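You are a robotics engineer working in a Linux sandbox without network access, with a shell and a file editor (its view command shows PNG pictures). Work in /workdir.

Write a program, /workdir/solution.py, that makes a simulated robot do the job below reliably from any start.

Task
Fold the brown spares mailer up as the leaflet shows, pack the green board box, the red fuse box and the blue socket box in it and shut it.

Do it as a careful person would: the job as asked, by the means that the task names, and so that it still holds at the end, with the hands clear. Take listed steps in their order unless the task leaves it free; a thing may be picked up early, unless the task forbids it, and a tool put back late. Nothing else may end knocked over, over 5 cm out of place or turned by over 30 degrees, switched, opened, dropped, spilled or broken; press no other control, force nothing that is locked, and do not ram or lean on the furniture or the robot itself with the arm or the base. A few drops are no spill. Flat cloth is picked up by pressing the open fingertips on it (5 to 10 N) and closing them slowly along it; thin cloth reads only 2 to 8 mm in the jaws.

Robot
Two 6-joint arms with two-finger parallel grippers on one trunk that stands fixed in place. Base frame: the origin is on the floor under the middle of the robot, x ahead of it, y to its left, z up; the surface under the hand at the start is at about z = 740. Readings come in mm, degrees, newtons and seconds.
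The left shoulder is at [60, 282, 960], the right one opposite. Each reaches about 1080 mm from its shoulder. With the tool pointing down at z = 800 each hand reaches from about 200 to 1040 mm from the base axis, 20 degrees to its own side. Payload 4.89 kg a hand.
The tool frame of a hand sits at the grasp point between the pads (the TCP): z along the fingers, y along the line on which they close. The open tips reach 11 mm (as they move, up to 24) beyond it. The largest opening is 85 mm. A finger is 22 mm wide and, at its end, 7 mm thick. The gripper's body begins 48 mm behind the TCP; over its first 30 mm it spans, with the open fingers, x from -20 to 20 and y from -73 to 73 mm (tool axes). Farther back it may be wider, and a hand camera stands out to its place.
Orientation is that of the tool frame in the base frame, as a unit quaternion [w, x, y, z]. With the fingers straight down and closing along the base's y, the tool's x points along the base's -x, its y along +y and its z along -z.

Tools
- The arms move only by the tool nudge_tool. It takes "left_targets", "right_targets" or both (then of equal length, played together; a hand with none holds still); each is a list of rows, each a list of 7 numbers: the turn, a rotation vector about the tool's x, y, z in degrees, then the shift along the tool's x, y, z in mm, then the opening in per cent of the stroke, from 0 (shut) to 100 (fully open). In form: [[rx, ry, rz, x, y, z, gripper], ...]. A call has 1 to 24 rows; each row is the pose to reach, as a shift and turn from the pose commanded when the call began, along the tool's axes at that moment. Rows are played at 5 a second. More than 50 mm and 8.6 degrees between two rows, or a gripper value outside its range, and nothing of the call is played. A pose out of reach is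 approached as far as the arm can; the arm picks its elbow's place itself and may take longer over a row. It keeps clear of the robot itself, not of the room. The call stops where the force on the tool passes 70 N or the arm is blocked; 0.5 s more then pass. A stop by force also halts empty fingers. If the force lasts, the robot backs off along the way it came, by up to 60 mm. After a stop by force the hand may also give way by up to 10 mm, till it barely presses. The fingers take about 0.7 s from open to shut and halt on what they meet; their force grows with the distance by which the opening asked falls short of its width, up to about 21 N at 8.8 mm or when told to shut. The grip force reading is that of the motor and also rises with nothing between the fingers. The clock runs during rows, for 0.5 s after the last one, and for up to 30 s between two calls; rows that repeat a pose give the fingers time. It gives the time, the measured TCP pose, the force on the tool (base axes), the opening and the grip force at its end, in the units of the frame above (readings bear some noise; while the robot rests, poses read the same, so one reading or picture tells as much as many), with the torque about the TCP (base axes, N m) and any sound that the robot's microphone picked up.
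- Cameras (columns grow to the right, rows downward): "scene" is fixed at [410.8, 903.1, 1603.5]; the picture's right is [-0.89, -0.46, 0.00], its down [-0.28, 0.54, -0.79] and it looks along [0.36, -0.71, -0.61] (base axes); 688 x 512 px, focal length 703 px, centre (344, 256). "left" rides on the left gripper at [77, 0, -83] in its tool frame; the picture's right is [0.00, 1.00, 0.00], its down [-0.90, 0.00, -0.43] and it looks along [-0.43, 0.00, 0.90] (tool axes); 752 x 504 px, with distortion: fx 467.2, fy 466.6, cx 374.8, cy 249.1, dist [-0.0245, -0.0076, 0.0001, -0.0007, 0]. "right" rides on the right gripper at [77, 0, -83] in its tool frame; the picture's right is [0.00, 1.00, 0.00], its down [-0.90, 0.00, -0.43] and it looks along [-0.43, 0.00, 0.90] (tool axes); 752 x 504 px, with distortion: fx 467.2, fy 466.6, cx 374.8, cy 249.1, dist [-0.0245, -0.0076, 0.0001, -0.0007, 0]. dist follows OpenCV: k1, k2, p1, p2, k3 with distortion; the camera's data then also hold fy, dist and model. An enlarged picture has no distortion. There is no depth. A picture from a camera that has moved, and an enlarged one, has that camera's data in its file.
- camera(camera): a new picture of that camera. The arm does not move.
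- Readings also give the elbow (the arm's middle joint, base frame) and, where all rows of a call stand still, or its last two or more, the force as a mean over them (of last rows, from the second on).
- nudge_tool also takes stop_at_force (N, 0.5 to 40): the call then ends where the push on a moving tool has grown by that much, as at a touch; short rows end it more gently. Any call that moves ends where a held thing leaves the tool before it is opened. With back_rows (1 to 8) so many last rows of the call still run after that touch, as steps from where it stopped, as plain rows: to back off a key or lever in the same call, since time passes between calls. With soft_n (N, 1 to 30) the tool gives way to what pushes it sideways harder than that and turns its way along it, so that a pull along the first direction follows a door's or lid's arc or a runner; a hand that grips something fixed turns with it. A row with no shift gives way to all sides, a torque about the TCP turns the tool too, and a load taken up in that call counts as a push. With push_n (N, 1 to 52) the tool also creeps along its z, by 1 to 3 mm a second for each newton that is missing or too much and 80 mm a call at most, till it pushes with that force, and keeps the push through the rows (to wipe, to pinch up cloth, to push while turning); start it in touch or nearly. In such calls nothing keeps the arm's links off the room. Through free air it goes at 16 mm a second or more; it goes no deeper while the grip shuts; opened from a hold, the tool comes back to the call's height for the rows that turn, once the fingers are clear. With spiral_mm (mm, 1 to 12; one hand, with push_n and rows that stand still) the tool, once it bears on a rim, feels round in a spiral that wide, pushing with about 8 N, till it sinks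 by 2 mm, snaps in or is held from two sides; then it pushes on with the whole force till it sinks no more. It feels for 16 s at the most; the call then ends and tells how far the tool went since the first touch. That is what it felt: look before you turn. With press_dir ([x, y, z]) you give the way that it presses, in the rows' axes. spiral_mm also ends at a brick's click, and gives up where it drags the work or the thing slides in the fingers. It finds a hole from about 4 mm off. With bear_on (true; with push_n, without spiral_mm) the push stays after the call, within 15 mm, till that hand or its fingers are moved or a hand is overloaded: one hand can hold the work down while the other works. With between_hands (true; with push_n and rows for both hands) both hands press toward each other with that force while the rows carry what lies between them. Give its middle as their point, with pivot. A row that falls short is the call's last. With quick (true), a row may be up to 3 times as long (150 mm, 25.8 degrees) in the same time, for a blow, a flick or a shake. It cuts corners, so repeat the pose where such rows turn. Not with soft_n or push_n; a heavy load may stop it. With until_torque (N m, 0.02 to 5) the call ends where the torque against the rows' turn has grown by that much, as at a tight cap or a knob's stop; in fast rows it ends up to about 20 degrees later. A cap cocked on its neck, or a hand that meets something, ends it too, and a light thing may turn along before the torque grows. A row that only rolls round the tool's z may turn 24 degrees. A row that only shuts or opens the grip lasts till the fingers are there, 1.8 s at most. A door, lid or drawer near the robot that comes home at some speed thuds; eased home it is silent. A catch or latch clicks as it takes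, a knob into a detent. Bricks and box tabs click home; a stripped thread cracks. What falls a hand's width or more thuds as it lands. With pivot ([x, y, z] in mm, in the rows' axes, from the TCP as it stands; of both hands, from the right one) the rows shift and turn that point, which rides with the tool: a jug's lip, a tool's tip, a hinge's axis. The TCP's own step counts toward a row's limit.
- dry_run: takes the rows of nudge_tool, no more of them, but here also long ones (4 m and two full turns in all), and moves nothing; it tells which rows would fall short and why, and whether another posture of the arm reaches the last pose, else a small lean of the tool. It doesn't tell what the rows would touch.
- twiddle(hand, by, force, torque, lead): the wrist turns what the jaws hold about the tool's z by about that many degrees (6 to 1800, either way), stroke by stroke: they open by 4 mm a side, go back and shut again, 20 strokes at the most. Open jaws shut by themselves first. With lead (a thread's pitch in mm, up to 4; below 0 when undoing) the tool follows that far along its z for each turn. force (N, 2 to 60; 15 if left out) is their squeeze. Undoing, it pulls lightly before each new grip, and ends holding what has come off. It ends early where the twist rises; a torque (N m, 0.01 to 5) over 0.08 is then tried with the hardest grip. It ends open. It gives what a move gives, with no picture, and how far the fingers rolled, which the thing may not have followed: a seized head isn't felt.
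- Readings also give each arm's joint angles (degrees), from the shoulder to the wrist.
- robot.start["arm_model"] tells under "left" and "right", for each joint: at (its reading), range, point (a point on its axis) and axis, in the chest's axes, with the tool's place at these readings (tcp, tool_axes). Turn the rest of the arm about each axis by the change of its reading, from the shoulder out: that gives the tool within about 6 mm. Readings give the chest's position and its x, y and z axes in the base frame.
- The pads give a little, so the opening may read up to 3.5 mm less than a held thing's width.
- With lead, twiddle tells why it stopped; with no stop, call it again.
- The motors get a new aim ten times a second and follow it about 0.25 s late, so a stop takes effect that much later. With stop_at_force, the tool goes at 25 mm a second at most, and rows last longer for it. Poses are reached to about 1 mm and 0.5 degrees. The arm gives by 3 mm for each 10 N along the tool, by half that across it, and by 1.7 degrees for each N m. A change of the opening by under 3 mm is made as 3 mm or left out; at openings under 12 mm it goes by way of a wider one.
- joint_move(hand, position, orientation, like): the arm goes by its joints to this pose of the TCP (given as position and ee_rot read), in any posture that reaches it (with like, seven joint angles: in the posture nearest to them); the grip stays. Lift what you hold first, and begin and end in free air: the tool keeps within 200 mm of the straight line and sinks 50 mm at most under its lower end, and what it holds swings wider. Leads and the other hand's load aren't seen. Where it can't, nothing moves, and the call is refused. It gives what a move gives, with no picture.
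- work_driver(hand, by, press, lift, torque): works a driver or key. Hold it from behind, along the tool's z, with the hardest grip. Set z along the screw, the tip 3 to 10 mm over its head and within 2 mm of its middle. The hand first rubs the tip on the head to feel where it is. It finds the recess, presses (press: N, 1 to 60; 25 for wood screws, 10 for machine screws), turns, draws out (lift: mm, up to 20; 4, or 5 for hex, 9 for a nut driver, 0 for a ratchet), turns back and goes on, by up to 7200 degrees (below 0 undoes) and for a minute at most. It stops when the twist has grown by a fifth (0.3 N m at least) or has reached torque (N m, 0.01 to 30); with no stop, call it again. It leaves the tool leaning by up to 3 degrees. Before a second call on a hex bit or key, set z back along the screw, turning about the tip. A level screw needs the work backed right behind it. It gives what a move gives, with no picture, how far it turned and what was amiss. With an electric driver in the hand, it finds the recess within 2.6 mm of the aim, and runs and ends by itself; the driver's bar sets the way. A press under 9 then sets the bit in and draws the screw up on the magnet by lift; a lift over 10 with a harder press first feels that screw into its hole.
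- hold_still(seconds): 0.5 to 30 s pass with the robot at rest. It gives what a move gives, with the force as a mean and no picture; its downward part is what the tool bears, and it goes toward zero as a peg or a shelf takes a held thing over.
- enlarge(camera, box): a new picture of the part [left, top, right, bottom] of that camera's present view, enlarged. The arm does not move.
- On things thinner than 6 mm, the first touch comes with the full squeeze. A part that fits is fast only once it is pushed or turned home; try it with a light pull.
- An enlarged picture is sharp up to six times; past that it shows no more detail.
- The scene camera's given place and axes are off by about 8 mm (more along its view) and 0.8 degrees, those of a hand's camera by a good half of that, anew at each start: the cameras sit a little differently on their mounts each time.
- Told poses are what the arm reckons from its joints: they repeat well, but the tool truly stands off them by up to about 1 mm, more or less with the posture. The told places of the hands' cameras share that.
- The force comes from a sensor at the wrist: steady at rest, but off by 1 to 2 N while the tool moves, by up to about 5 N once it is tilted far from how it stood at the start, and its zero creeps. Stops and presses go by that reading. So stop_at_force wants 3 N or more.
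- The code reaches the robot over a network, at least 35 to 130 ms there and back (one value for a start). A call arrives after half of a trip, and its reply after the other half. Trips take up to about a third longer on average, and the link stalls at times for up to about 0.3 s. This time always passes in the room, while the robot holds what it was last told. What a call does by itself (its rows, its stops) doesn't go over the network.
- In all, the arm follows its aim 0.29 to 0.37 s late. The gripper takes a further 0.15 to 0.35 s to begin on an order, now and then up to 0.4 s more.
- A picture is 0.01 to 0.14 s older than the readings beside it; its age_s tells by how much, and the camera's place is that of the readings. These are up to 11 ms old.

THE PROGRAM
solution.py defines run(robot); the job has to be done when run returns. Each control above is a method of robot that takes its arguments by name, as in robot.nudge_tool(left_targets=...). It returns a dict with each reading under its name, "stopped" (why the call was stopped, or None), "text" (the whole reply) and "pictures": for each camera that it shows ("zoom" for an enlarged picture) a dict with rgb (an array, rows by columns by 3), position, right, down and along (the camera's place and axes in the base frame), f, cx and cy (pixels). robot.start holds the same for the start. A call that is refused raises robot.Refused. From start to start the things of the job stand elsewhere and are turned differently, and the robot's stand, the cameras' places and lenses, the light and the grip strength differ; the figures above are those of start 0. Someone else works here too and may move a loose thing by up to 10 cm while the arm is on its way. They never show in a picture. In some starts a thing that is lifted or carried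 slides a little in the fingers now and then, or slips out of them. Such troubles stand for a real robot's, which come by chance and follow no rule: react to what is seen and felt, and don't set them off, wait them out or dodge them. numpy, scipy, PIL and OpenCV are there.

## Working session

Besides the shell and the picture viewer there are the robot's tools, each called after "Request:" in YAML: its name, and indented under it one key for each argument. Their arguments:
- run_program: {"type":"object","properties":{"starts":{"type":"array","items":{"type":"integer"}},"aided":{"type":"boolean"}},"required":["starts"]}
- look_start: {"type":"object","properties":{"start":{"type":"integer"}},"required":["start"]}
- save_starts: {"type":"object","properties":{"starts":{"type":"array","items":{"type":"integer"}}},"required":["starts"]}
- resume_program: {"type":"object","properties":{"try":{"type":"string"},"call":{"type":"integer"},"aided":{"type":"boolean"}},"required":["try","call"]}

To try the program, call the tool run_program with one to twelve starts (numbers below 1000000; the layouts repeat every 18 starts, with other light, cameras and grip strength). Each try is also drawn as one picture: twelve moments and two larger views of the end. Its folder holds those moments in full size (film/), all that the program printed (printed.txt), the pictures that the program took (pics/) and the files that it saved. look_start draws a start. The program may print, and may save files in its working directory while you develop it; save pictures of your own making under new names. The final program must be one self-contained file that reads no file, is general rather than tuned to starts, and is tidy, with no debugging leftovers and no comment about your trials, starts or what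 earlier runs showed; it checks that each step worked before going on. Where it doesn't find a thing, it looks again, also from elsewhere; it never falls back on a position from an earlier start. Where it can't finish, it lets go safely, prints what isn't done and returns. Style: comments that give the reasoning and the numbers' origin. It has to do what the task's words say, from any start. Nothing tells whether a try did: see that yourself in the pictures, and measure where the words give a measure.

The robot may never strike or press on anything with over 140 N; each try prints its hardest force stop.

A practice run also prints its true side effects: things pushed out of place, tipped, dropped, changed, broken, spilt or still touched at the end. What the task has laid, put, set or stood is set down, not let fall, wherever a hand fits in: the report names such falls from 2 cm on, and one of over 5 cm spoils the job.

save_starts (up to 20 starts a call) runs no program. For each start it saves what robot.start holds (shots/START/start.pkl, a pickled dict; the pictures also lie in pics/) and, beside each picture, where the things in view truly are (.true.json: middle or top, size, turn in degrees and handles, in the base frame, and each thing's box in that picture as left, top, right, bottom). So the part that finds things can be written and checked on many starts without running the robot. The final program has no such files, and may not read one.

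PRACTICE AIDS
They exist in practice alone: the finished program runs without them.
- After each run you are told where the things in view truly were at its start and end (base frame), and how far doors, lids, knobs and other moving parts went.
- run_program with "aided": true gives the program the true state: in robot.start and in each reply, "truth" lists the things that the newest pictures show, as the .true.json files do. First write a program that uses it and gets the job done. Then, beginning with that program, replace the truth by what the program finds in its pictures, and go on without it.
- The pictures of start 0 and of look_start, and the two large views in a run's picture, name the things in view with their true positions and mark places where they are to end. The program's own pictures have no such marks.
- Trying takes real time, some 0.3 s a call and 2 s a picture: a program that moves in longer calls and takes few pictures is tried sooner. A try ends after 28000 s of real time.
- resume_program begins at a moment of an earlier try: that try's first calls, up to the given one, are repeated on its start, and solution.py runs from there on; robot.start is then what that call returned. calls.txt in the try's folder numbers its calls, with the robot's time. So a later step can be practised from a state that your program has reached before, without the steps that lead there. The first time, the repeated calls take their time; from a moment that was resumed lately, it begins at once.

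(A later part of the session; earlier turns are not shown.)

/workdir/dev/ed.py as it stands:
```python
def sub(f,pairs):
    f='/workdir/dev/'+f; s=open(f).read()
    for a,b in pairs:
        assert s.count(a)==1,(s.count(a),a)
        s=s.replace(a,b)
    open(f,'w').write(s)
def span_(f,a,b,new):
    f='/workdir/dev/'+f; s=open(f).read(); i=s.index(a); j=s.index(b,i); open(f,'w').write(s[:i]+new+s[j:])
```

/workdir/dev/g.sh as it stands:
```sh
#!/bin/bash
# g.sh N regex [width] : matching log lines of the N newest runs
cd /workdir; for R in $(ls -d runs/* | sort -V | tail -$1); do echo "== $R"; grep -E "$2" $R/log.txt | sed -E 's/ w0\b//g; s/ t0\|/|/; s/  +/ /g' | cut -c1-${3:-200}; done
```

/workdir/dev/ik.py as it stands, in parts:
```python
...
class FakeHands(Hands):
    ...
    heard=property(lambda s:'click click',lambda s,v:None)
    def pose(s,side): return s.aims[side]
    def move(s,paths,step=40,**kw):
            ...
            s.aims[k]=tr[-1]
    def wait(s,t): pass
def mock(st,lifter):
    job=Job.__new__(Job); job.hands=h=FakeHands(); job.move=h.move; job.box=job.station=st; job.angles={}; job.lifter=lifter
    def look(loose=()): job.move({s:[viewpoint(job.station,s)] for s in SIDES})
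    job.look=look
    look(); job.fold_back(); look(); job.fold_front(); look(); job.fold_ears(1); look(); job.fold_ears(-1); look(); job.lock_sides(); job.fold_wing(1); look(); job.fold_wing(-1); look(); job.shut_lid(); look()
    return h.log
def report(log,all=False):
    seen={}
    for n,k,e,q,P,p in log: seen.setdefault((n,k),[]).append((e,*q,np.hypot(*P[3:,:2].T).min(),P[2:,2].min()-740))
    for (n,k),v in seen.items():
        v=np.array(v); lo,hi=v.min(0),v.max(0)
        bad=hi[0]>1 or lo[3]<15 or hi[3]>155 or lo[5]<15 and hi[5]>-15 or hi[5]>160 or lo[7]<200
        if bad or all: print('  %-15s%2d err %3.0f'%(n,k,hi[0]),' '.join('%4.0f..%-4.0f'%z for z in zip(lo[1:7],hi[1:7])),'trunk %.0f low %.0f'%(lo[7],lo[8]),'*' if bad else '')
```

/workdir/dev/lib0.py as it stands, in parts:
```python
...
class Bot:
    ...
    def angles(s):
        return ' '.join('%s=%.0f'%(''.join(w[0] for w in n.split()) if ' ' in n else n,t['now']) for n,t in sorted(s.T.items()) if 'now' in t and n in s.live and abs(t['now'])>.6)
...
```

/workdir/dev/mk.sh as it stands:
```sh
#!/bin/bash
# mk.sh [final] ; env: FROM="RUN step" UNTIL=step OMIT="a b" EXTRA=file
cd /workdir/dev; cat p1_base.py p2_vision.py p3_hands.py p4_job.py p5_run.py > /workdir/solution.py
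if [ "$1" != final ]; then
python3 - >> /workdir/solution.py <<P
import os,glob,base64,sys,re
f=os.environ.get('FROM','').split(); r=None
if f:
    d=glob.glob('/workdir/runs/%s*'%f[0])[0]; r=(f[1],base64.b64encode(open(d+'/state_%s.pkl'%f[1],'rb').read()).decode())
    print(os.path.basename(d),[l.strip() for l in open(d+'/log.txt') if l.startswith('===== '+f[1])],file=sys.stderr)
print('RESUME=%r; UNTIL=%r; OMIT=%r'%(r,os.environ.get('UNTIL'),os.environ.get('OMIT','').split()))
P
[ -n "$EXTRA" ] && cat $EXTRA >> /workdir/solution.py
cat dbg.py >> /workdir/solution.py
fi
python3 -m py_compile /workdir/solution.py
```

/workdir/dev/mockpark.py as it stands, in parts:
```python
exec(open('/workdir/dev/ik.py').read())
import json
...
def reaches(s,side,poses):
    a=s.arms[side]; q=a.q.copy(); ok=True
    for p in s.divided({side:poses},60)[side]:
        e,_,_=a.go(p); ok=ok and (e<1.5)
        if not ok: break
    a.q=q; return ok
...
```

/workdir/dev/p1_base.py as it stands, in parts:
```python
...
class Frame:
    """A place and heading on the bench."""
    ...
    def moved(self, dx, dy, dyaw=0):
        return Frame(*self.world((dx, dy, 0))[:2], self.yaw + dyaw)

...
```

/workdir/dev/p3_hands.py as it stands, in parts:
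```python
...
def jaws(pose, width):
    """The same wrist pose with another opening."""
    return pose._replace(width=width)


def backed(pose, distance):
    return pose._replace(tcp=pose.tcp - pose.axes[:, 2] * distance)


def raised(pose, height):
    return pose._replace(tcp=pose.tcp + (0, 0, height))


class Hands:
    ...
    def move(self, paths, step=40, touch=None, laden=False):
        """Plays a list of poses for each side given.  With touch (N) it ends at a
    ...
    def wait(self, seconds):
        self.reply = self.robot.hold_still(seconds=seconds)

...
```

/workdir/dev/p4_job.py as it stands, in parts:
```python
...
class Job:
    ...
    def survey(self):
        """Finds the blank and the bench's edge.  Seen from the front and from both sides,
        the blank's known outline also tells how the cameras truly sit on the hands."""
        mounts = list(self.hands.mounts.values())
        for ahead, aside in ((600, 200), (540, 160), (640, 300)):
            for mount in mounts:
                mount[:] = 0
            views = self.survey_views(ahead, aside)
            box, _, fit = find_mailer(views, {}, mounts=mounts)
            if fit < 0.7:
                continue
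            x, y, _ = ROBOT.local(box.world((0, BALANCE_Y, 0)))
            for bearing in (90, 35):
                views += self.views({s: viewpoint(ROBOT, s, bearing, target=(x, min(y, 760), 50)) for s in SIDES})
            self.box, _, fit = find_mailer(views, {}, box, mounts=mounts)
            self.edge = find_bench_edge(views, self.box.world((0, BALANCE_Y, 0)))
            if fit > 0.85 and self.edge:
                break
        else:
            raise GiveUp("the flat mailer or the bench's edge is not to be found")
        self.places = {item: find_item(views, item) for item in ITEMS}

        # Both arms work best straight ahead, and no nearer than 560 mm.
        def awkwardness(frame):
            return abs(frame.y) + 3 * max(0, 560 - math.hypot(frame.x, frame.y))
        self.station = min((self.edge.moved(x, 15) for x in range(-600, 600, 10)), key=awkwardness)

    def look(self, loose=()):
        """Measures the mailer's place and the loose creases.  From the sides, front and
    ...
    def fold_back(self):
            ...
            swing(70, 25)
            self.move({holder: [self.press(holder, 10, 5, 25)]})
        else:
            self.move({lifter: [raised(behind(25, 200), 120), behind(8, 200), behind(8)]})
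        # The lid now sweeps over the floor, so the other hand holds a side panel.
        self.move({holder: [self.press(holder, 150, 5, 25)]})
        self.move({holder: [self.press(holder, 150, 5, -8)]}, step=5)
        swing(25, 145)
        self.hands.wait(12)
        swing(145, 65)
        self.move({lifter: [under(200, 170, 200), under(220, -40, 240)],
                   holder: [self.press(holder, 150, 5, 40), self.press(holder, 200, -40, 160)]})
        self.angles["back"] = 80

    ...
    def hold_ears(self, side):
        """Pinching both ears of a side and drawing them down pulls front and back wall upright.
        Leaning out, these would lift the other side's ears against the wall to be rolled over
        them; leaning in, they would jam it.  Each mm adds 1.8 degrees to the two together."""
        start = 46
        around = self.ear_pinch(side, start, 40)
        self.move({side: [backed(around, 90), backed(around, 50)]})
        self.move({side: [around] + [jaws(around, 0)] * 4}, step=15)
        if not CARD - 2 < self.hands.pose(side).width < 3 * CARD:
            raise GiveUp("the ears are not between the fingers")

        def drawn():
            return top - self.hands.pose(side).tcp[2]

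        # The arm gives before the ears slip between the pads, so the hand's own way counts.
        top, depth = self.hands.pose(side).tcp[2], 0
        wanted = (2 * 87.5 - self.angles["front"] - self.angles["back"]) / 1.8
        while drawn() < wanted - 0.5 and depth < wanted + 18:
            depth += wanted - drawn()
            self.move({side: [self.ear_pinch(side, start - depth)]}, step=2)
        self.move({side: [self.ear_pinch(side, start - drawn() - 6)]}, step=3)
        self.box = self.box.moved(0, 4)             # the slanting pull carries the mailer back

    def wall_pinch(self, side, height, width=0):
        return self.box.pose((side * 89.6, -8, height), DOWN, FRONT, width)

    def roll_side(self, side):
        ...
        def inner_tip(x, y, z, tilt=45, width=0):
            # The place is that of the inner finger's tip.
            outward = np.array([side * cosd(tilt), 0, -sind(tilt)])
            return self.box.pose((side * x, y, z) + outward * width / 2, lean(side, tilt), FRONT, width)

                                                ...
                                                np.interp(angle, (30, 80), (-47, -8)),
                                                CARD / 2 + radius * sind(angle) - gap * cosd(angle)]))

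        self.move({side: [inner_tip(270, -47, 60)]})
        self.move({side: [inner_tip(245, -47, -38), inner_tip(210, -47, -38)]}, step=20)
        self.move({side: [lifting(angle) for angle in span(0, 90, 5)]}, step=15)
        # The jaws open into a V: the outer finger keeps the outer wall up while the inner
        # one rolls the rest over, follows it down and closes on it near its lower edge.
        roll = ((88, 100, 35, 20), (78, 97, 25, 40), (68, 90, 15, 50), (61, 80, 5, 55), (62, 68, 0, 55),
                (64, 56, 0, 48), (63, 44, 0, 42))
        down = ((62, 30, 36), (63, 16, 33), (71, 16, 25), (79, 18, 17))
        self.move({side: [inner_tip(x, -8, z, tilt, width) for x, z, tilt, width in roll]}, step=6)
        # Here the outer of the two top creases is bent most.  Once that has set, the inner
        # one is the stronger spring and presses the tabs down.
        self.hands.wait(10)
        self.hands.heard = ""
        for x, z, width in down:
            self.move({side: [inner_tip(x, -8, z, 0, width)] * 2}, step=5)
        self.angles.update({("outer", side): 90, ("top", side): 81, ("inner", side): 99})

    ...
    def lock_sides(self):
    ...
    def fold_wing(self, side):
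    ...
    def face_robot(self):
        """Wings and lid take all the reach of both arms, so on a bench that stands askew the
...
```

Request:
resume_program:
  try: "035_start3"
  call: 111
  aided: true

```text
start 3: the program ran to its end; ended at 373 s after 35 calls; force stops 0; side effects: none; picture: runs/037_start3/film.png
truly, at the start (base frame, mm): brown spares mailer middle [719.0, 18.0, 741.0], turned -112.0 degrees; green board box middle [835.0, 382.0, 748.0], turned -151.0 degrees; brown spares mailer inside top [722.0, 17.0, 743.0], turned -112.0 degrees; red fuse box middle [815.0, -275.0, 748.0], turned -133.0 degrees; blue socket box middle [921.0, -327.0, 748.0], turned -154.0 degrees; brown spares mailer left front ear middle [684.0, 155.0, 741.0], turned to -0.0 degrees (shut 90.0, open 0.0); brown spares mailer right inner wall middle [648.0, -159.0, 741.0], turned to 0.0 degrees (shut 90.0, open 0.0); brown spares mailer left inner wall middle [790.0, 196.0, 741.0], turned to 0.0 degrees (shut 90.0, open 0.0); brown spares mailer left wall top middle [777.0, 165.0, 741.0], turned to 0.0 degrees (shut 90.0, open 0.0); brown spares mailer left outer wall middle [765.0, 133.0, 741.0], turned to -0.0 degrees (shut 90.0, open 0.0); brown spares mailer right wall top middle [660.0, -128.0, 741.0], turned to 0.0 degrees (shut 90.0, open 0.0); brown spares mailer right outer wall middle [673.0, -97.0, 741.0], turned to -0.0 degrees (shut 90.0, open 0.0); brown spares mailer right front ear middle [599.0, -56.0, 741.0], turned to -0.0 degrees (shut 90.0, open 0.0); brown spares mailer front wall middle [640.0, 50.0, 741.0], turned to 0.0 degrees (shut 90.0, open 0.0); brown spares mailer left back ear middle [838.0, 93.0, 741.0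], turned to 0.0 degrees (shut 90.0, open 0.0); brown spares mailer right back ear middle [754.0, -118.0, 741.0], turned to 0.0 degrees (shut 90.0, open 0.0)
truly, at the end (base frame, mm): brown spares mailer middle [656.0, -3.0, 741.0], turned -90.0 degrees; green board box middle [835.0, 382.0, 748.0], turned -151.0 degrees; brown spares mailer inside top [660.0, -3.0, 743.0], turned -90.0 degrees; red fuse box middle [815.0, -275.0, 748.0], turned -133.0 degrees; blue socket box middle [921.0, -327.0, 748.0], turned -154.0 degrees; brown spares mailer left lid wing middle [710.0, 102.0, 855.0], turned to 0.0 degrees (shut 90.0, open 0.0); brown spares mailer right lid wing middle [711.0, -107.0, 855.0], turned to 0.0 degrees (shut 90.0, open 0.0); brown spares mailer tuck flap middle [710.0, -3.0, 934.0], turned to 1.3 degrees (shut 90.0, open 0.0); brown spares mailer left wall top middle [655.0, 87.0, 803.0], turned to 80.7 degrees (shut 90.0, open 0.0); brown spares mailer right wall top middle [656.0, -93.0, 803.0], turned to 81.1 degrees (shut 90.0, open 0.0); brown spares mailer lid middle [710.0, -3.0, 855.0], turned to 0.4 degrees (shut 90.0, open 0.0); brown spares mailer left outer wall middle [655.0, 91.0, 772.0], turned to 89.6 degrees (shut 90.0, open 0.0); brown spares mailer right outer wall middle [656.0, -96.0, 772.0], turned to 89.6 degrees (shut 90.0, open 0.0); brown spares mailer left front ear middle [625.0, 87.0, 771.0], turned to 89.5 degrees (shut 90.0, open 0.0); brown spares mailer right front ear middle [626.0, -93.0, 771.0], turned to 89.5 degrees (shut 90.0, open 0.0); brown spares mailer left inner wall middle [655.0, 83.0, 774.0], turned to 98.5 degrees (shut 90.0, open 0.0)
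truly, parts that move: brown spares mailer left front ear turns from 90 (shut) to 0 (open) degrees: -0 at the start, -0 to 89.8 on the way, 89.5 at the end; brown spares mailer right inner wall turns from 90 (shut) to 0 (open) degrees: 0 at the start, 0 to 109.9 on the way, 98.1 at the end; brown spares mailer left inner wall turns from 90 (shut) to 0 (open) degrees: 0 at the start, 0 to 109.1 on the way, 98.5 at the end; brown spares mailer left wall top turns from 90 (shut) to 0 (open) degrees: 0 at the start, 0 to 98.1 on the way, 80.7 at the end; brown spares mailer left outer wall turns from 90 (shut) to 0 (open) degrees: -0 at the start, -0 to 90.3 on the way, 89.6 at the end; brown spares mailer right wall top turns from 90 (shut) to 0 (open) degrees: 0 at the start, -0.1 to 99.2 on the way, 81.1 at the end; brown spares mailer right outer wall turns from 90 (shut) to 0 (open) degrees: -0 at the start, -0 to 90.4 on the way, 89.6 at the end; brown spares mailer right front ear turns from 90 (shut) to 0 (open) degrees: -0 at the start, -0 to 90.3 on the way, 89.5 at the end
The mailer is folded, packed and shut.
```

```bash
cd /workdir; dev/g.sh 1 "hold_ears|roll_side|SEE|click_in|FAILED|STOP" 150 | head -40
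```

```text
== runs/037_start3
112 hold_ears:925 |r 90 -18 71 F-1 0 -1 w40 | M 1 -1 1 y-0.3|bw=70 fw=79 lfe=88 rbe=81 rfe=90
113 hold_ears:926 |r 90 12 29 F-1 0 -1 w3 | M -1 0 2 y-0.3|lbe=82 rbe=89
114 hold_ears:938 |r 89 11 28 F-2 -5 20 w3 | M -1 0 2 y-0.3|
115 hold_ears:938 |r 89 10 14 F-2 -8 18 w3 | M -1 3 2 y-0.3|bw=88 fw=88
116 hold_ears:939 |r 89 11 13 F-2 -2 4 w3 | M -1 4 2 y0.7|
117 roll_side:963 |l -269 -47 60 F-2 -1 0|r 90 7 13 F-2 -2 4 w3 | M -1 0 2 y0.7|
118 roll_side:964 |l -210 -47 -38 F-2 -1 0 | M -1 0 2 y0.7|
119 roll_side:965 |l -100 -8 100 F-3 -1 -1 | M 0 1 2 y-0.3|lbe=89 liw=6 low=84 lwt=6
120 roll_side:971 |l -83 -8 44 F0 0 2 w42 | M -1 1 2 y0.7|liw=35 low=88 lwt=92
121 roll_side:974 |l -83 -7 44 F1 0 1 w42|r 90 8 12 F-3 0 5 w3 | M -1 1 2 y0.7|fw=90 liw=28 lwt=98
122 roll_side:977 |l -79 -8 31 F1 0 2 w36|r 90 7 12 F-2 0 3 w3 | M -1 1 2 y0.7|liw=42
123 roll_side:977 |l -79 -8 16 F1 0 1 w34 | M -1 1 2 y0.7|bw=91 liw=54
124 roll_side:977 |l -83 -8 15 F0 0 0 w26 | M 0 1 2 y-0.3|liw=70 lwt=91 STOP stopped in row 2 (left hand): the held thing left the tool; the comman
125 roll_side:977 |l -83 -8 16 F1 0 1 w26|r 90 7 11 F-1 -1 3 w3 | M 0 1 2 y-0.3|
126 roll_side:977 |l -87 -8 18 F0 0 0 w19 | M -2 1 2 y-0.3|liw=88 lwt=80
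127 click_in:983 |l -90 -8 20 F-2 0 -3 w9 | M 0 1 3 y-0.3 t1|liw=109 low=90 lwt=71
128 click_in:984 |l -90 -7 14 F-5 -1 8 w9 | M 0 1 1 y-0.3|liw=100 lwt=81 heard: click, click
130 roll_side:963 |l -89 -7 15 F-2 0 8 w9|r 270 -46 60 F1 2 -1 | M 1 2 1 y-0.3|
131 roll_side:964 |l -89 -7 15 F-1 0 7 w9|r 210 -47 -38 F1 1 -1 | M 1 2 2 y-0.3|
132 roll_side:965 |l -89 -7 15 F-1 1 7 w9|r 101 -8 100 F2 1 -2 | M 1 2 2 y0.7 t1|rbe=89 riw=6 row=84 rwt=6
133 roll_side:971 |l -89 -7 15 F0 1 7 w9|r 84 -8 46 F-1 1 5 w43 | M 1 2 2 y-0.3|riw=50 rwt=76
134 roll_side:974 |l -89 -7 15 F0 0 8 w9|r 84 -8 45 F-1 0 1 w43 | M 1 2 2 y-0.3|riw=45 rwt=81
135 roll_side:977 |l -89 -7 15 F0 0 7 w9|r 80 -8 30 F0 0 1 w37 | M 1 2 2 y-0.3|riw=47 row=88 rwt=92
136 roll_side:977 |l -89 -7 15 F-1 -1 8 w9|r 81 -7 18 F4 0 4 w32 | M 1 2 1 y-0.3|riw=53 row=90 rwt=99
137 roll_side:977 |l -89 -7 15 F-1 0 7 w9|r 84 -8 16 F1 0 0 w26 | M 1 2 1 y-0.3|riw=61
138 roll_side:977 |l -88 -7 14 F1 1 7 w9|r 87 -8 18 F2 0 2 w20 | M 2 2 2 y-0.3|riw=83 rwt=83
139 click_in:983 |l -90 -7 14 F-3 1 7 w9|r 91 -8 21 F2 1 -2 w9 | M 0 2 2 y-0.3|riw=110 rwt=70
140 click_in:984 |l -90 -7 14 F-3 1 6 w9|r 91 -7 17 F5 -4 15 w9 | M 0 2 1 y-0.3|riw=99 rwt=81 heard: click, click
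SEE fit 0.98 at 656 -2 -89.5 err [1.1 0.2] -0.5 | t0.1
```

```bash
cd /workdir; python3 - <<'E'
exec(open('/workdir/dev/ed.py').read())
span_('p4_job.py','        roll = ((88, 100','        self.angles.update({("outer", side)','''        roll = ((88, 100, 35, 20), (78, 97, 25, 40), (68, 90, 15, 50), (61, 80, 5, 55), (62, 68, 0, 55))
        self.move({side: [inner_tip(x, -8, z, tilt, width) for x, z, tilt, width in roll]}, step=6)
        for x, z, width in ((64, 56, 48), (63, 44, 42), (62, 30, 36), (63, 16, 33)):
            self.move({side: [inner_tip(x, -8, z, 0, width)] * 2}, step=5)
        # Here the outer of the two top creases is bent most.  Once that has set, the inner
        # one is the stronger spring and presses the tabs down.
        self.hands.wait(10)
        self.hands.heard = ""
        for x, z, width in ((71, 16, 25), (79, 18, 17)):
            self.move({side: [inner_tip(x, -8, z, 0, width)] * 2}, step=5)
''')
sub('p4_job.py',[('2 * 87.5 -','2 * 86.5 -')])
E
FROM="035_start2 raise_walls" dev/mk.sh
```

```text
035_start2 ['===== raise_walls after call 81']
```

Request:
resume_program:
  try: "035_start2"
  call: 81
  aided: true

```text
start 2: the program ran to its end; ended at 422 s after 91 calls; force stops 0; side effects: none; picture: runs/038_start2/film.png
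truly, at the start (base frame, mm): brown spares mailer middle [860.0, 87.0, 741.0], turned 97.0 degrees; green board box middle [985.0, 328.0, 748.0], turned -1.0 degrees; brown spares mailer inside top [856.0, 87.0, 743.0], turned 97.0 degrees; red fuse box middle [761.0, -225.0, 748.0], turned 147.0 degrees; blue socket box middle [850.0, -287.0, 748.0], turned -143.0 degrees; brown spares mailer right lid wing middle [682.0, 172.0, 741.0], turned to 0.0 degrees (shut 90.0, open 0.0); brown spares mailer right back ear middle [765.0, 191.0, 741.0], turned to 0.0 degrees (shut 90.0, open 0.0); brown spares mailer left lid wing middle [706.0, -36.0, 741.0], turned to 0.0 degrees (shut 90.0, open 0.0); brown spares mailer right inner wall middle [839.0, 277.0, 741.0], turned to 0.0 degrees (shut 90.0, open 0.0); brown spares mailer lid middle [694.0, 68.0, 741.0], turned to -0.0 degrees (shut 90.0, open 0.0); brown spares mailer right wall top middle [842.0, 244.0, 741.0], turned to 0.0 degrees (shut 90.0, open 0.0); brown spares mailer tuck flap middle [615.0, 59.0, 741.0], turned to -0.0 degrees (shut 90.0, open 0.0); brown spares mailer right outer wall middle [846.0, 210.0, 741.0], turned to -0.0 degrees (shut 90.0, open 0.0); brown spares mailer back wall middle [776.0, 77.0, 741.0], turned to -0.0 degrees (shut 90.0, open 0.0); brown spares mailer left back ear middle [791.0, -35.0, 741.0], turned to 0.0 degrees (shut 90.0, open 0.0); brown spares mailer right front ear middle [930.0, 210.0, 741.0], turned to -0.0 degrees (shut 90.0, open 0.0)
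truly, at the end (base frame, mm): brown spares mailer middle [549.0, 129.0, 741.0], turned -135.0 degrees; green board box middle [985.0, 328.0, 748.0], turned -1.0 degrees; brown spares mailer inside top [552.0, 127.0, 743.0], turned -135.0 degrees; red fuse box middle [761.0, -225.0, 748.0], turned 147.0 degrees; blue socket box middle [850.0, -287.0, 748.0], turned -143.0 degrees; brown spares mailer left lid wing middle [664.0, 163.0, 855.0], turned to 0.1 degrees (shut 90.0, open 0.0); brown spares mailer left wall top middle [613.0, 194.0, 803.0], turned to 80.1 degrees (shut 90.0, open 0.0); brown spares mailer tuck flap middle [592.0, 87.0, 934.0], turned to 1.3 degrees (shut 90.0, open 0.0); brown spares mailer lid middle [590.0, 88.0, 855.0], turned to 0.3 degrees (shut 90.0, open 0.0); brown spares mailer left inner wall middle [610.0, 191.0, 774.0], turned to 99.1 degrees (shut 90.0, open 0.0); brown spares mailer left outer wall middle [615.0, 196.0, 772.0], turned to 89.6 degrees (shut 90.0, open 0.0); brown spares mailer left front ear middle [591.0, 215.0, 770.0], turned to 89.5 degrees (shut 90.0, open 0.0); brown spares mailer left back ear middle [635.0, 171.0, 772.0], turned to 89.5 degrees (shut 90.0, open 0.0); brown spares mailer right inner wall middle [415.0, -6.0, 743.0], turned to -0.0 degrees (shut 90.0, open 0.0); brown spares mailer front wall middle [511.0, 167.0, 772.0], turned to 90.6 degrees (shut 90.0, open 0.0); brown spares mailer back wall middle [588.0, 91.0, 772.0], turned to 87.7 degrees (shut 90.0, open 0.0)
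truly, parts that move: brown spares mailer right lid wing turns from 90 (shut) to 0 (open) degrees: 0 at the start, 0 to 0.1 on the way, 0.1 at the end; brown spares mailer right back ear turns from 90 (shut) to 0 (open) degrees: 0 at the start, -1.2 to 139.2 on the way, 80.1 at the end; brown spares mailer left lid wing turns from 90 (shut) to 0 (open) degrees: 0 at the start, 0 to 0.1 on the way, 0.1 at the end; brown spares mailer right inner wall turns from 90 (shut) to 0 (open) degrees: 0 at the start, 0 to 0 on the way, -0 at the end; brown spares mailer lid turns from 90 (shut) to 0 (open) degrees: -0 at the start, -0 to 14.4 on the way, 0.3 at the end; brown spares mailer right wall top turns from 90 (shut) to 0 (open) degrees: 0 at the start, 0 to 0 on the way, -0 at the end; brown spares mailer tuck flap turns from 90 (shut) to 0 (open) degrees: -0 at the start, -0 to 2.6 on the way, 1.3 at the end; brown spares mailer right outer wall turns from 90 (shut) to 0 (open) degrees: -0 at the start, -0.1 to 1.2 on the way, 0.8 at the end
Stopped: a pose is out of reach.  Not done: locking the side walls, packing the boxes, turning the wings in, shutting the lid
```

```bash
cd /workdir; dev/g.sh 1 "=====|SEE|DRY|FLAP|click|FAILED|STOP|reach|hold_ears" 190 | head -60
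```

```text
== runs/038_start2
===== raise_walls after call 81
SEE fit 0.91 at 549 128 -134.1 err [-1.4 -2. ] 0.1 back=82 | t0.1
101 <genexpr>:839 DRY None left hand would fall short: row 2 (row 2: the arm would meet the robot's body; short by 52.0 mm and 0.0 degrees; no clear posture reaches the last pose from here; 
102 <genexpr>:839 DRY every row is in reach
SEE fit 0.96 at 551 127 -134.6 err [-1. -2.4] -0.4 back=82 front=78 | t0.1
===== turn_ears_in after call 111
SEE fit 0.95 at 548 131 -135.0 err [-1.4 -1.5] -0.0 back=74 front=79 | t0.2
FLAP right front ear 88 89.3 True
FLAP right back ear 80 80.1 True
SEE fit 0.95 at 546 132 -134.7 err [-1.2 -1.7] -0.3 back=67 front=80 | t0.2
FLAP left front ear 88 87.9 True
FLAP left back ear 82 83.3 True
===== lock_sides after call 141
142 hold_ears:925 |r 90 -19 72 F0 -2 0 w41 | M -1 -2 1 y-0.3|
143 hold_ears:926 |r 90 11 30 F-1 -3 0 w3 | M -3 -2 2 y-0.3|rbe=87 rfe=87
144 hold_ears:938 |r 89 7 25 F-1 -8 18 w3 | M -3 -2 2 y0.7|bw=73 rbe=90 rfe=90
145 hold_ears:938 |r 89 8 13 F-1 -6 12 w3 | M -2 2 2 y0.7|bw=86 fw=91
146 hold_ears:939 |r 89 8 12 F-1 -4 11 w3 | M -2 2 2 y0.7|
158 click_in:983 |l -91 -8 21 F-2 1 -3 w9|r 90 6 12 F1 -3 9 w3 | M -2 -1 3 y0.7 t1|liw=110 low=90 lwt=70
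159 click_in:984 |l -91 -8 16 F-2 -2 11 w9|r 90 6 12 F0 -1 9 w3 | M -0 -1 1 y-0.3|liw=107 lwt=73
160 click_in:987 |l -90 -9 18 F0 0 -1 w17|r 90 6 12 F0 -3 9 w3 | M -0 -1 2 y-0.3|
161 click_in:983 |l -90 -8 21 F0 0 -5 w9|r 90 6 12 F2 -2 10 w3 | M -0 -1 3 y-0.3 t1|
162 click_in:984 |l -90 -8 18 F1 -1 14 w9|r 90 6 12 F0 -1 9 w3 | M -0 -1 2 y-0.3|liw=104 lwt=76
163 click_in:987 |l -90 -8 18 F1 0 -1 w17|r 90 6 12 F0 -2 10 w3 | M -0 -1 2 y-0.3|
164 click_in:983 |l -90 -9 21 F-1 0 -1 w9|r 90 6 12 F1 -2 9 w3 | M -0 -1 2 y-0.3|
165 click_in:984 |l -90 -8 18 F3 -6 20 w9|r 90 6 12 F0 -2 8 w3 | M -0 -1 2 y-0.3|liw=100 lwt=80 heard: click, click
168 roll_side:964 |l -90 -8 18 F2 -2 17 w9|r 257 -48 4 F0 -1 -3 | M -0 -1 2 y-0.3| right hand out of reach, approached as far as the arm can: row 4 (row 4: the arm would meet the robot's bod
FAILED lock_sides Blocked('a pose is out of reach')
172 let_go:598 |r 310 -47 57 F0 -1 -3 w16 | M 0 -0 1 y-0.3| right hand out of reach, approached as far as the arm can: row 10 (row 10: the arm would meet the robot's body; short by 4.0 mm an
```

```bash
cd /workdir; dev/g.sh 1 "roll_side" 250 | head -16; sed -n '/def roll_side/,/def release/p' dev/p4_job.py | tail -32
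```

```text
== runs/038_start2
147 roll_side:963 |l -270 -47 60 F-1 -1 -2|r 89 4 12 F-1 -4 10 w3 | M -2 -2 2 y0.7|
148 roll_side:964 |l -210 -47 -38 F-1 -1 -2|r 89 5 12 F-1 -2 10 w3 | M -2 -2 2 y-0.3|
149 roll_side:965 |l -101 -8 100 F-2 -1 -3|r 90 5 12 F0 -2 11 w3 | M -1 -1 2 y-0.3 t1|lbe=89 liw=6 low=84 lwt=6
150 roll_side:969 |l -90 -8 69 F0 0 1 w55|r 90 5 12 F-2 -3 9 w3 | M -1 -1 2 y-0.3|liw=12 low=88 lwt=75
151 roll_side:971 |l -88 -8 56 F1 1 2 w48|r 90 5 12 F-2 -4 9 w3 | M -1 -1 1 y-0.3|liw=16 low=85 lwt=92
152 roll_side:971 |l -84 -8 46 F0 0 4 w43|r 90 5 12 F-2 -5 8 w3 | M -1 -1 1 y-0.3|liw=42 lwt=85
153 roll_side:971 |l -80 -8 31 F1 1 2 w36|r 90 5 12 F-2 -4 9 w3 | M -1 -1 2 y-0.3|liw=61 low=87 lwt=82
154 roll_side:971 |l -80 -8 16 F1 0 1 w33|r 90 5 12 F-1 -3 9 w3 | M -1 -1 2 y-0.3|liw=66 lwt=87
155 roll_side:974 |l -80 -8 16 F1 0 0 w33|r 90 5 12 F-1 -3 9 w3 | M -1 -1 2 y-0.3|
156 roll_side:977 |l -84 -8 16 F2 1 0 w25|r 90 5 12 F-1 -3 10 w3 | M -1 -1 2 y-0.3|liw=74
157 roll_side:977 |l -86 -8 17 F5 0 -1 w20|r 89 5 12 F-2 -3 9 w3 | M -1 -1 2 y-0.3 t1|liw=85 lwt=82
167 roll_side:963 |l -90 -8 18 F3 -3 18 w9|r 271 -47 60 F-1 -2 -3 | M -0 -1 2 y-0.3|
168 roll_side:964 |l -90 -8 18 F2 -2 17 w9|r 257 -48 4 F0 -1 -3 | M -0 -1 2 y-0.3| right hand out of reach, approached as far as the arm can: row 4 (row 4: the arm would meet the robot's body; short by 9.0 mm and 0.0 degrees)
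            return inner_tip(*shift + np.array([SIDE_X + radius * cosd(angle) + gap * sind(angle),
                                                np.interp(angle, (30, 80), (-47, -8)),
                                                CARD / 2 + radius * sind(angle) - gap * cosd(angle)]))

        self.move({side: [inner_tip(270, -47, 60)]})
        self.move({side: [inner_tip(245, -47, -38), inner_tip(210, -47, -38)]}, step=20)
        self.move({side: [lifting(angle) for angle in span(0, 90, 5)]}, step=15)
        # The jaws open into a V: the outer finger keeps the outer wall up while the inner
        # one rolls the rest over, follows it down and closes on it near its lower edge.
        roll = ((88, 100, 35, 20), (78, 97, 25, 40), (68, 90, 15, 50), (61, 80, 5, 55), (62, 68, 0, 55))
        self.move({side: [inner_tip(x, -8, z, tilt, width) for x, z, tilt, width in roll]}, step=6)
        for x, z, width in ((64, 56, 48), (63, 44, 42), (62, 30, 36), (63, 16, 33)):
            self.move({side: [inner_tip(x, -8, z, 0, width)] * 2}, step=5)
        # Here the outer of the two top creases is bent most.  Once that has set, the inner
        # one is the stronger spring and presses the tabs down.
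        self.hands.wait(10)
        self.hands.heard = ""
        for x, z, width in ((71, 16, 25), (79, 18, 17)):
            self.move({side: [inner_tip(x, -8, z, 0, width)] * 2}, step=5)
        self.angles.update({("outer", side): 90, ("top", side): 81, ("inner", side): 99})

    def click_in(self, side):
        """Drawing the shut pinch down the double wall drives its two tabs into their slots."""
        for _ in range(5):
            self.move({side: [self.wall_pinch(side, 22)] * 4}, step=2)
            self.move({side: [self.wall_pinch(side, 2), self.wall_pinch(side, 11)]}, step=2)
            if self.hands.heard.count("click") >= 2:
                return
            self.move({side: [self.wall_pinch(side, 11, 25)] * 3 + [self.wall_pinch(side, 18, 17)]}, step=3)
        raise GiveUp(f"the {HAND[side]} wall's tabs do not click into their slots")

    def release(self, side):
```

```bash
cd /workdir; dev/g.sh 1 "fold_ear" 250 | head -14; grep -E "back wall turns" -o runs/038_start2/printed.txt
```

```text
== runs/038_start2
112 fold_ears:896 |l -25 -59 25 F0 -1 -1 w50 | M -1 -2 1 y-0.4|
113 fold_ears:897 |l -25 -54 25 F0 -1 -1 w3 | M -2 0 2 y-0.4|bw=78 fw=90
114 fold_ear:880 |r 125 83 25 F0 -2 -4 | M -3 -0 2 y-0.4|
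115 fold_ear:881 |r 61 28 27 F1 -3 -3 | M -2 0 2 y0.6|rbe=139
116 fold_ear:882 |l -25 -54 25 F0 -1 -1 w3|r 60 28 28 F1 -3 -3 | M -2 0 2 y0.6|bw=73
117 fold_ear:883 |r 165 19 61 F-1 -2 -3 | M -2 0 2 y-0.4|rbe=80
118 fold_ear:880 |r 126 -81 30 F0 -2 -2 | M -2 0 2 y-0.4|
119 fold_ear:881 |r 60 -25 24 F1 -1 -4 | M -2 0 2 y-0.4|rfe=153
120 fold_ear:882 |l -25 -54 25 F0 -1 -2 w3|r 60 -25 24 F1 -1 -3 | M -2 0 2 y-0.4|
121 fold_ear:883 |r 165 -15 55 F0 -2 -4 | M -2 0 2 y-0.4|rfe=89
122 fold_ears:901 |l -25 -54 25 F0 0 -1 w3|r 165 -7 55 F0 -2 -4 | M -2 0 2 y0.0|
123 fold_ears:902 |l -75 -60 111 F0 0 -2 w50|r 165 -7 135 F0 -2 -4 | M -2 0 1 y0.0|fw=80
127 fold_ears:896 |r 26 -60 25 F0 -1 -2 w50 | M -1 -2 1 y-0.0|
```

```bash
cd /workdir; python3 - <<'E'
exec(open('/workdir/dev/ed.py').read())
sub('p4_job.py',[
('''        self.move({side: [inner_tip(270, -47, 60)]})
        self.move({side: [inner_tip(245, -47, -38), inner_tip(210, -47, -38)]}, step=20)
''','''        entry = inner_tip(210, -47, -38)
        self.move({side: [raised(backed(entry, 90), 60)]})
        self.move({side: [backed(entry, 90), entry]}, step=20)
'''),
('''        wanted = (2 * 86.5 - self.angles["front"] - self.angles["back"]) / 1.8
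        while drawn() < wanted - 0.5 and depth < wanted + 18:
            depth += wanted - drawn()
''','''        wanted = min((88 - self.angles["front"]) / 0.62, (88 - self.angles["back"]) / 1.12)
        while drawn() < wanted - 1 and depth < wanted + 18:
            depth += max(2, 0.6 * (wanted - drawn()))
'''),
('''leaning in, they would jam it.  Each mm adds 1.8 degrees to the two together."""''','''leaning in, they would jam it.  The back ear stays with the pads and gains
        1.12 degrees a mm; the front one slips toward them and gains 0.62."""'''),
('''        self.hands.wait(12)
        self.move({pusher:''','''        self.hands.wait(9)
        self.move({pusher:'''),
('''        for _ in range(5):
            self.move({side: [self.wall_pinch(side, 22)]''','''        for _ in range(8):
            self.move({side: [self.wall_pinch(side, 22)]'''),
("no nearer than 560 mm","no nearer than 580 mm"),("max(0, 560 - math","max(0, 580 - math"),
])
s=open('/workdir/dev/ik.py').read()
s=s.replace("    def wait(s,t): pass\n","    def wait(s,t): pass\n    def reaches(s,*a): return True\n").replace("def pose(s,side): return s.aims[side]","def pose(s,side): return jaws(s.aims[side],s.aims[side].width or 3)")
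s=s.replace("job.lock_sides(); job.fold_wing(1)","job.lock_sides(); job.face_robot() if abs(st.yaw+90)>15 else 0; look(); job.fold_wing(1)")
open('/workdir/dev/ik.py','w').write(s)
E
cat > /tmp/t.py <<'E'
exec(open('/workdir/dev/ik.py').read())
e=Frame(643,241,-135)
for x in (120,130):
    st=e.moved(x,15); print(x,st.x,st.y); report(mock(st,1),x==120)
E
python3 /tmp/t.py; dev/mk.sh
```

```text
120 568.7537879754125 145.54058453981608
  look           -1 err   0  -25..15      5..45     59..141    65..160    39..88   -143..-6   trunk 533 low 258 
  look            1 err   0   -4..41     -3..40     49..141    90..204    35..93    -82..75   trunk 261 low 253 
  fold_back      -1 err   0  -12..0      29..54     64..105    67..105    60..76   -133..-54  trunk 673 low 104 
  fold_back       1 err   0    2..35      2..54    112..144   137..218    56..82     -8..84   trunk 250 low 92 
  swing           1 err   0    7..46     29..51    113..117   200..212    60..91     66..91   trunk 274 low 112 
  fold_front      1 err   0   30..37      3..52    109..129   136..205    77..84     -6..84   trunk 284 low 109 
  fold_front     -1 err   0  -29..-3      7..53     71..156    83..230    47..72   -135..-38  trunk 434 low 98 *
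  fold_ears      -1 err   0  -10..-1     26..48     65..107    66..116    64..75   -144..-66  trunk 619 low 166 
  fold_ear        1 err   0   14..43      2..54    113..142   138..241    63..103    -7..98   trunk 220 low 83 
  fold_ears       1 err   0   33..42      6..43    103..136   139..219    81..89    -11..82   trunk 280 low 166 
  fold_ear       -1 err   0  -16..-3     34..71     27..91     46..95     44..76   -133..-51  trunk 742 low 112 
  hold_ears       1 err   0   34..54      4..46     84..110   117..144    89..125    -3..101  trunk 280 low 153 
  roll_side      -1 err   0  -16..8      28..59     54..107    67..139    63..90   -134..-37  trunk 565 low 79 
  click_in       -1 err   0    7..7      32..34    106..107   138..141    90..90    -38..-38  trunk 573 low 168 
  release         1 err   0   23..54     32..46     45..94     88..133    90..125   -65..101  trunk 336 low 153 
  roll_side       1 err   0   34..53     22..55     91..151   127..237    82..121    82..98   trunk 212 low 80 
  click_in        1 err   0   38..38     39..41     93..93    132..134    90..90     83..83   trunk 421 low 168 
  release        -1 err   0    7..17     24..35     63..106    95..140    90..90    -73..-38  trunk 573 low 177 
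  lock_sides      1 err   0   33..35     40..40     94..94    133..133    90..90     78..80   trunk 437 low 177 
  face_robot      1 err   0   23..34      4..41     86..108   119..132    87..93     -5..78   trunk 335 low 205 
  fold_wing       1 err   0   -8..7      22..43     79..103    98..149    32..66    -77..13   trunk 619 low 210 
  pinch_tuck     -1 err   0    2..17     20..35     64..82     97..108    74..90    -88..-73  trunk 623 low 344 
  fold_wing      -1 err   0  -19..-4     19..39     80..105    87..130    32..66    -90..-8   trunk 665 low 210 
  pinch_tuck      1 err   0   12..25     25..44     47..75     90..104    74..90    -77..-65  trunk 606 low 344 
  shut_lid       -1 err   0   -3..2      18..33     90..104   107..138    65..68    -93..-88  trunk 616 low 197 
  shut_lid        1 err   0   26..38     29..63     50..104    92..241    90..128   -90..-59  trunk 369 low 67 
130 561.6827201635471 138.4695167279506
  fold_front     -1 err   0  -29..-2      6..54     72..157    83..233    47..72   -135..-37  trunk 425 low 98 *
```

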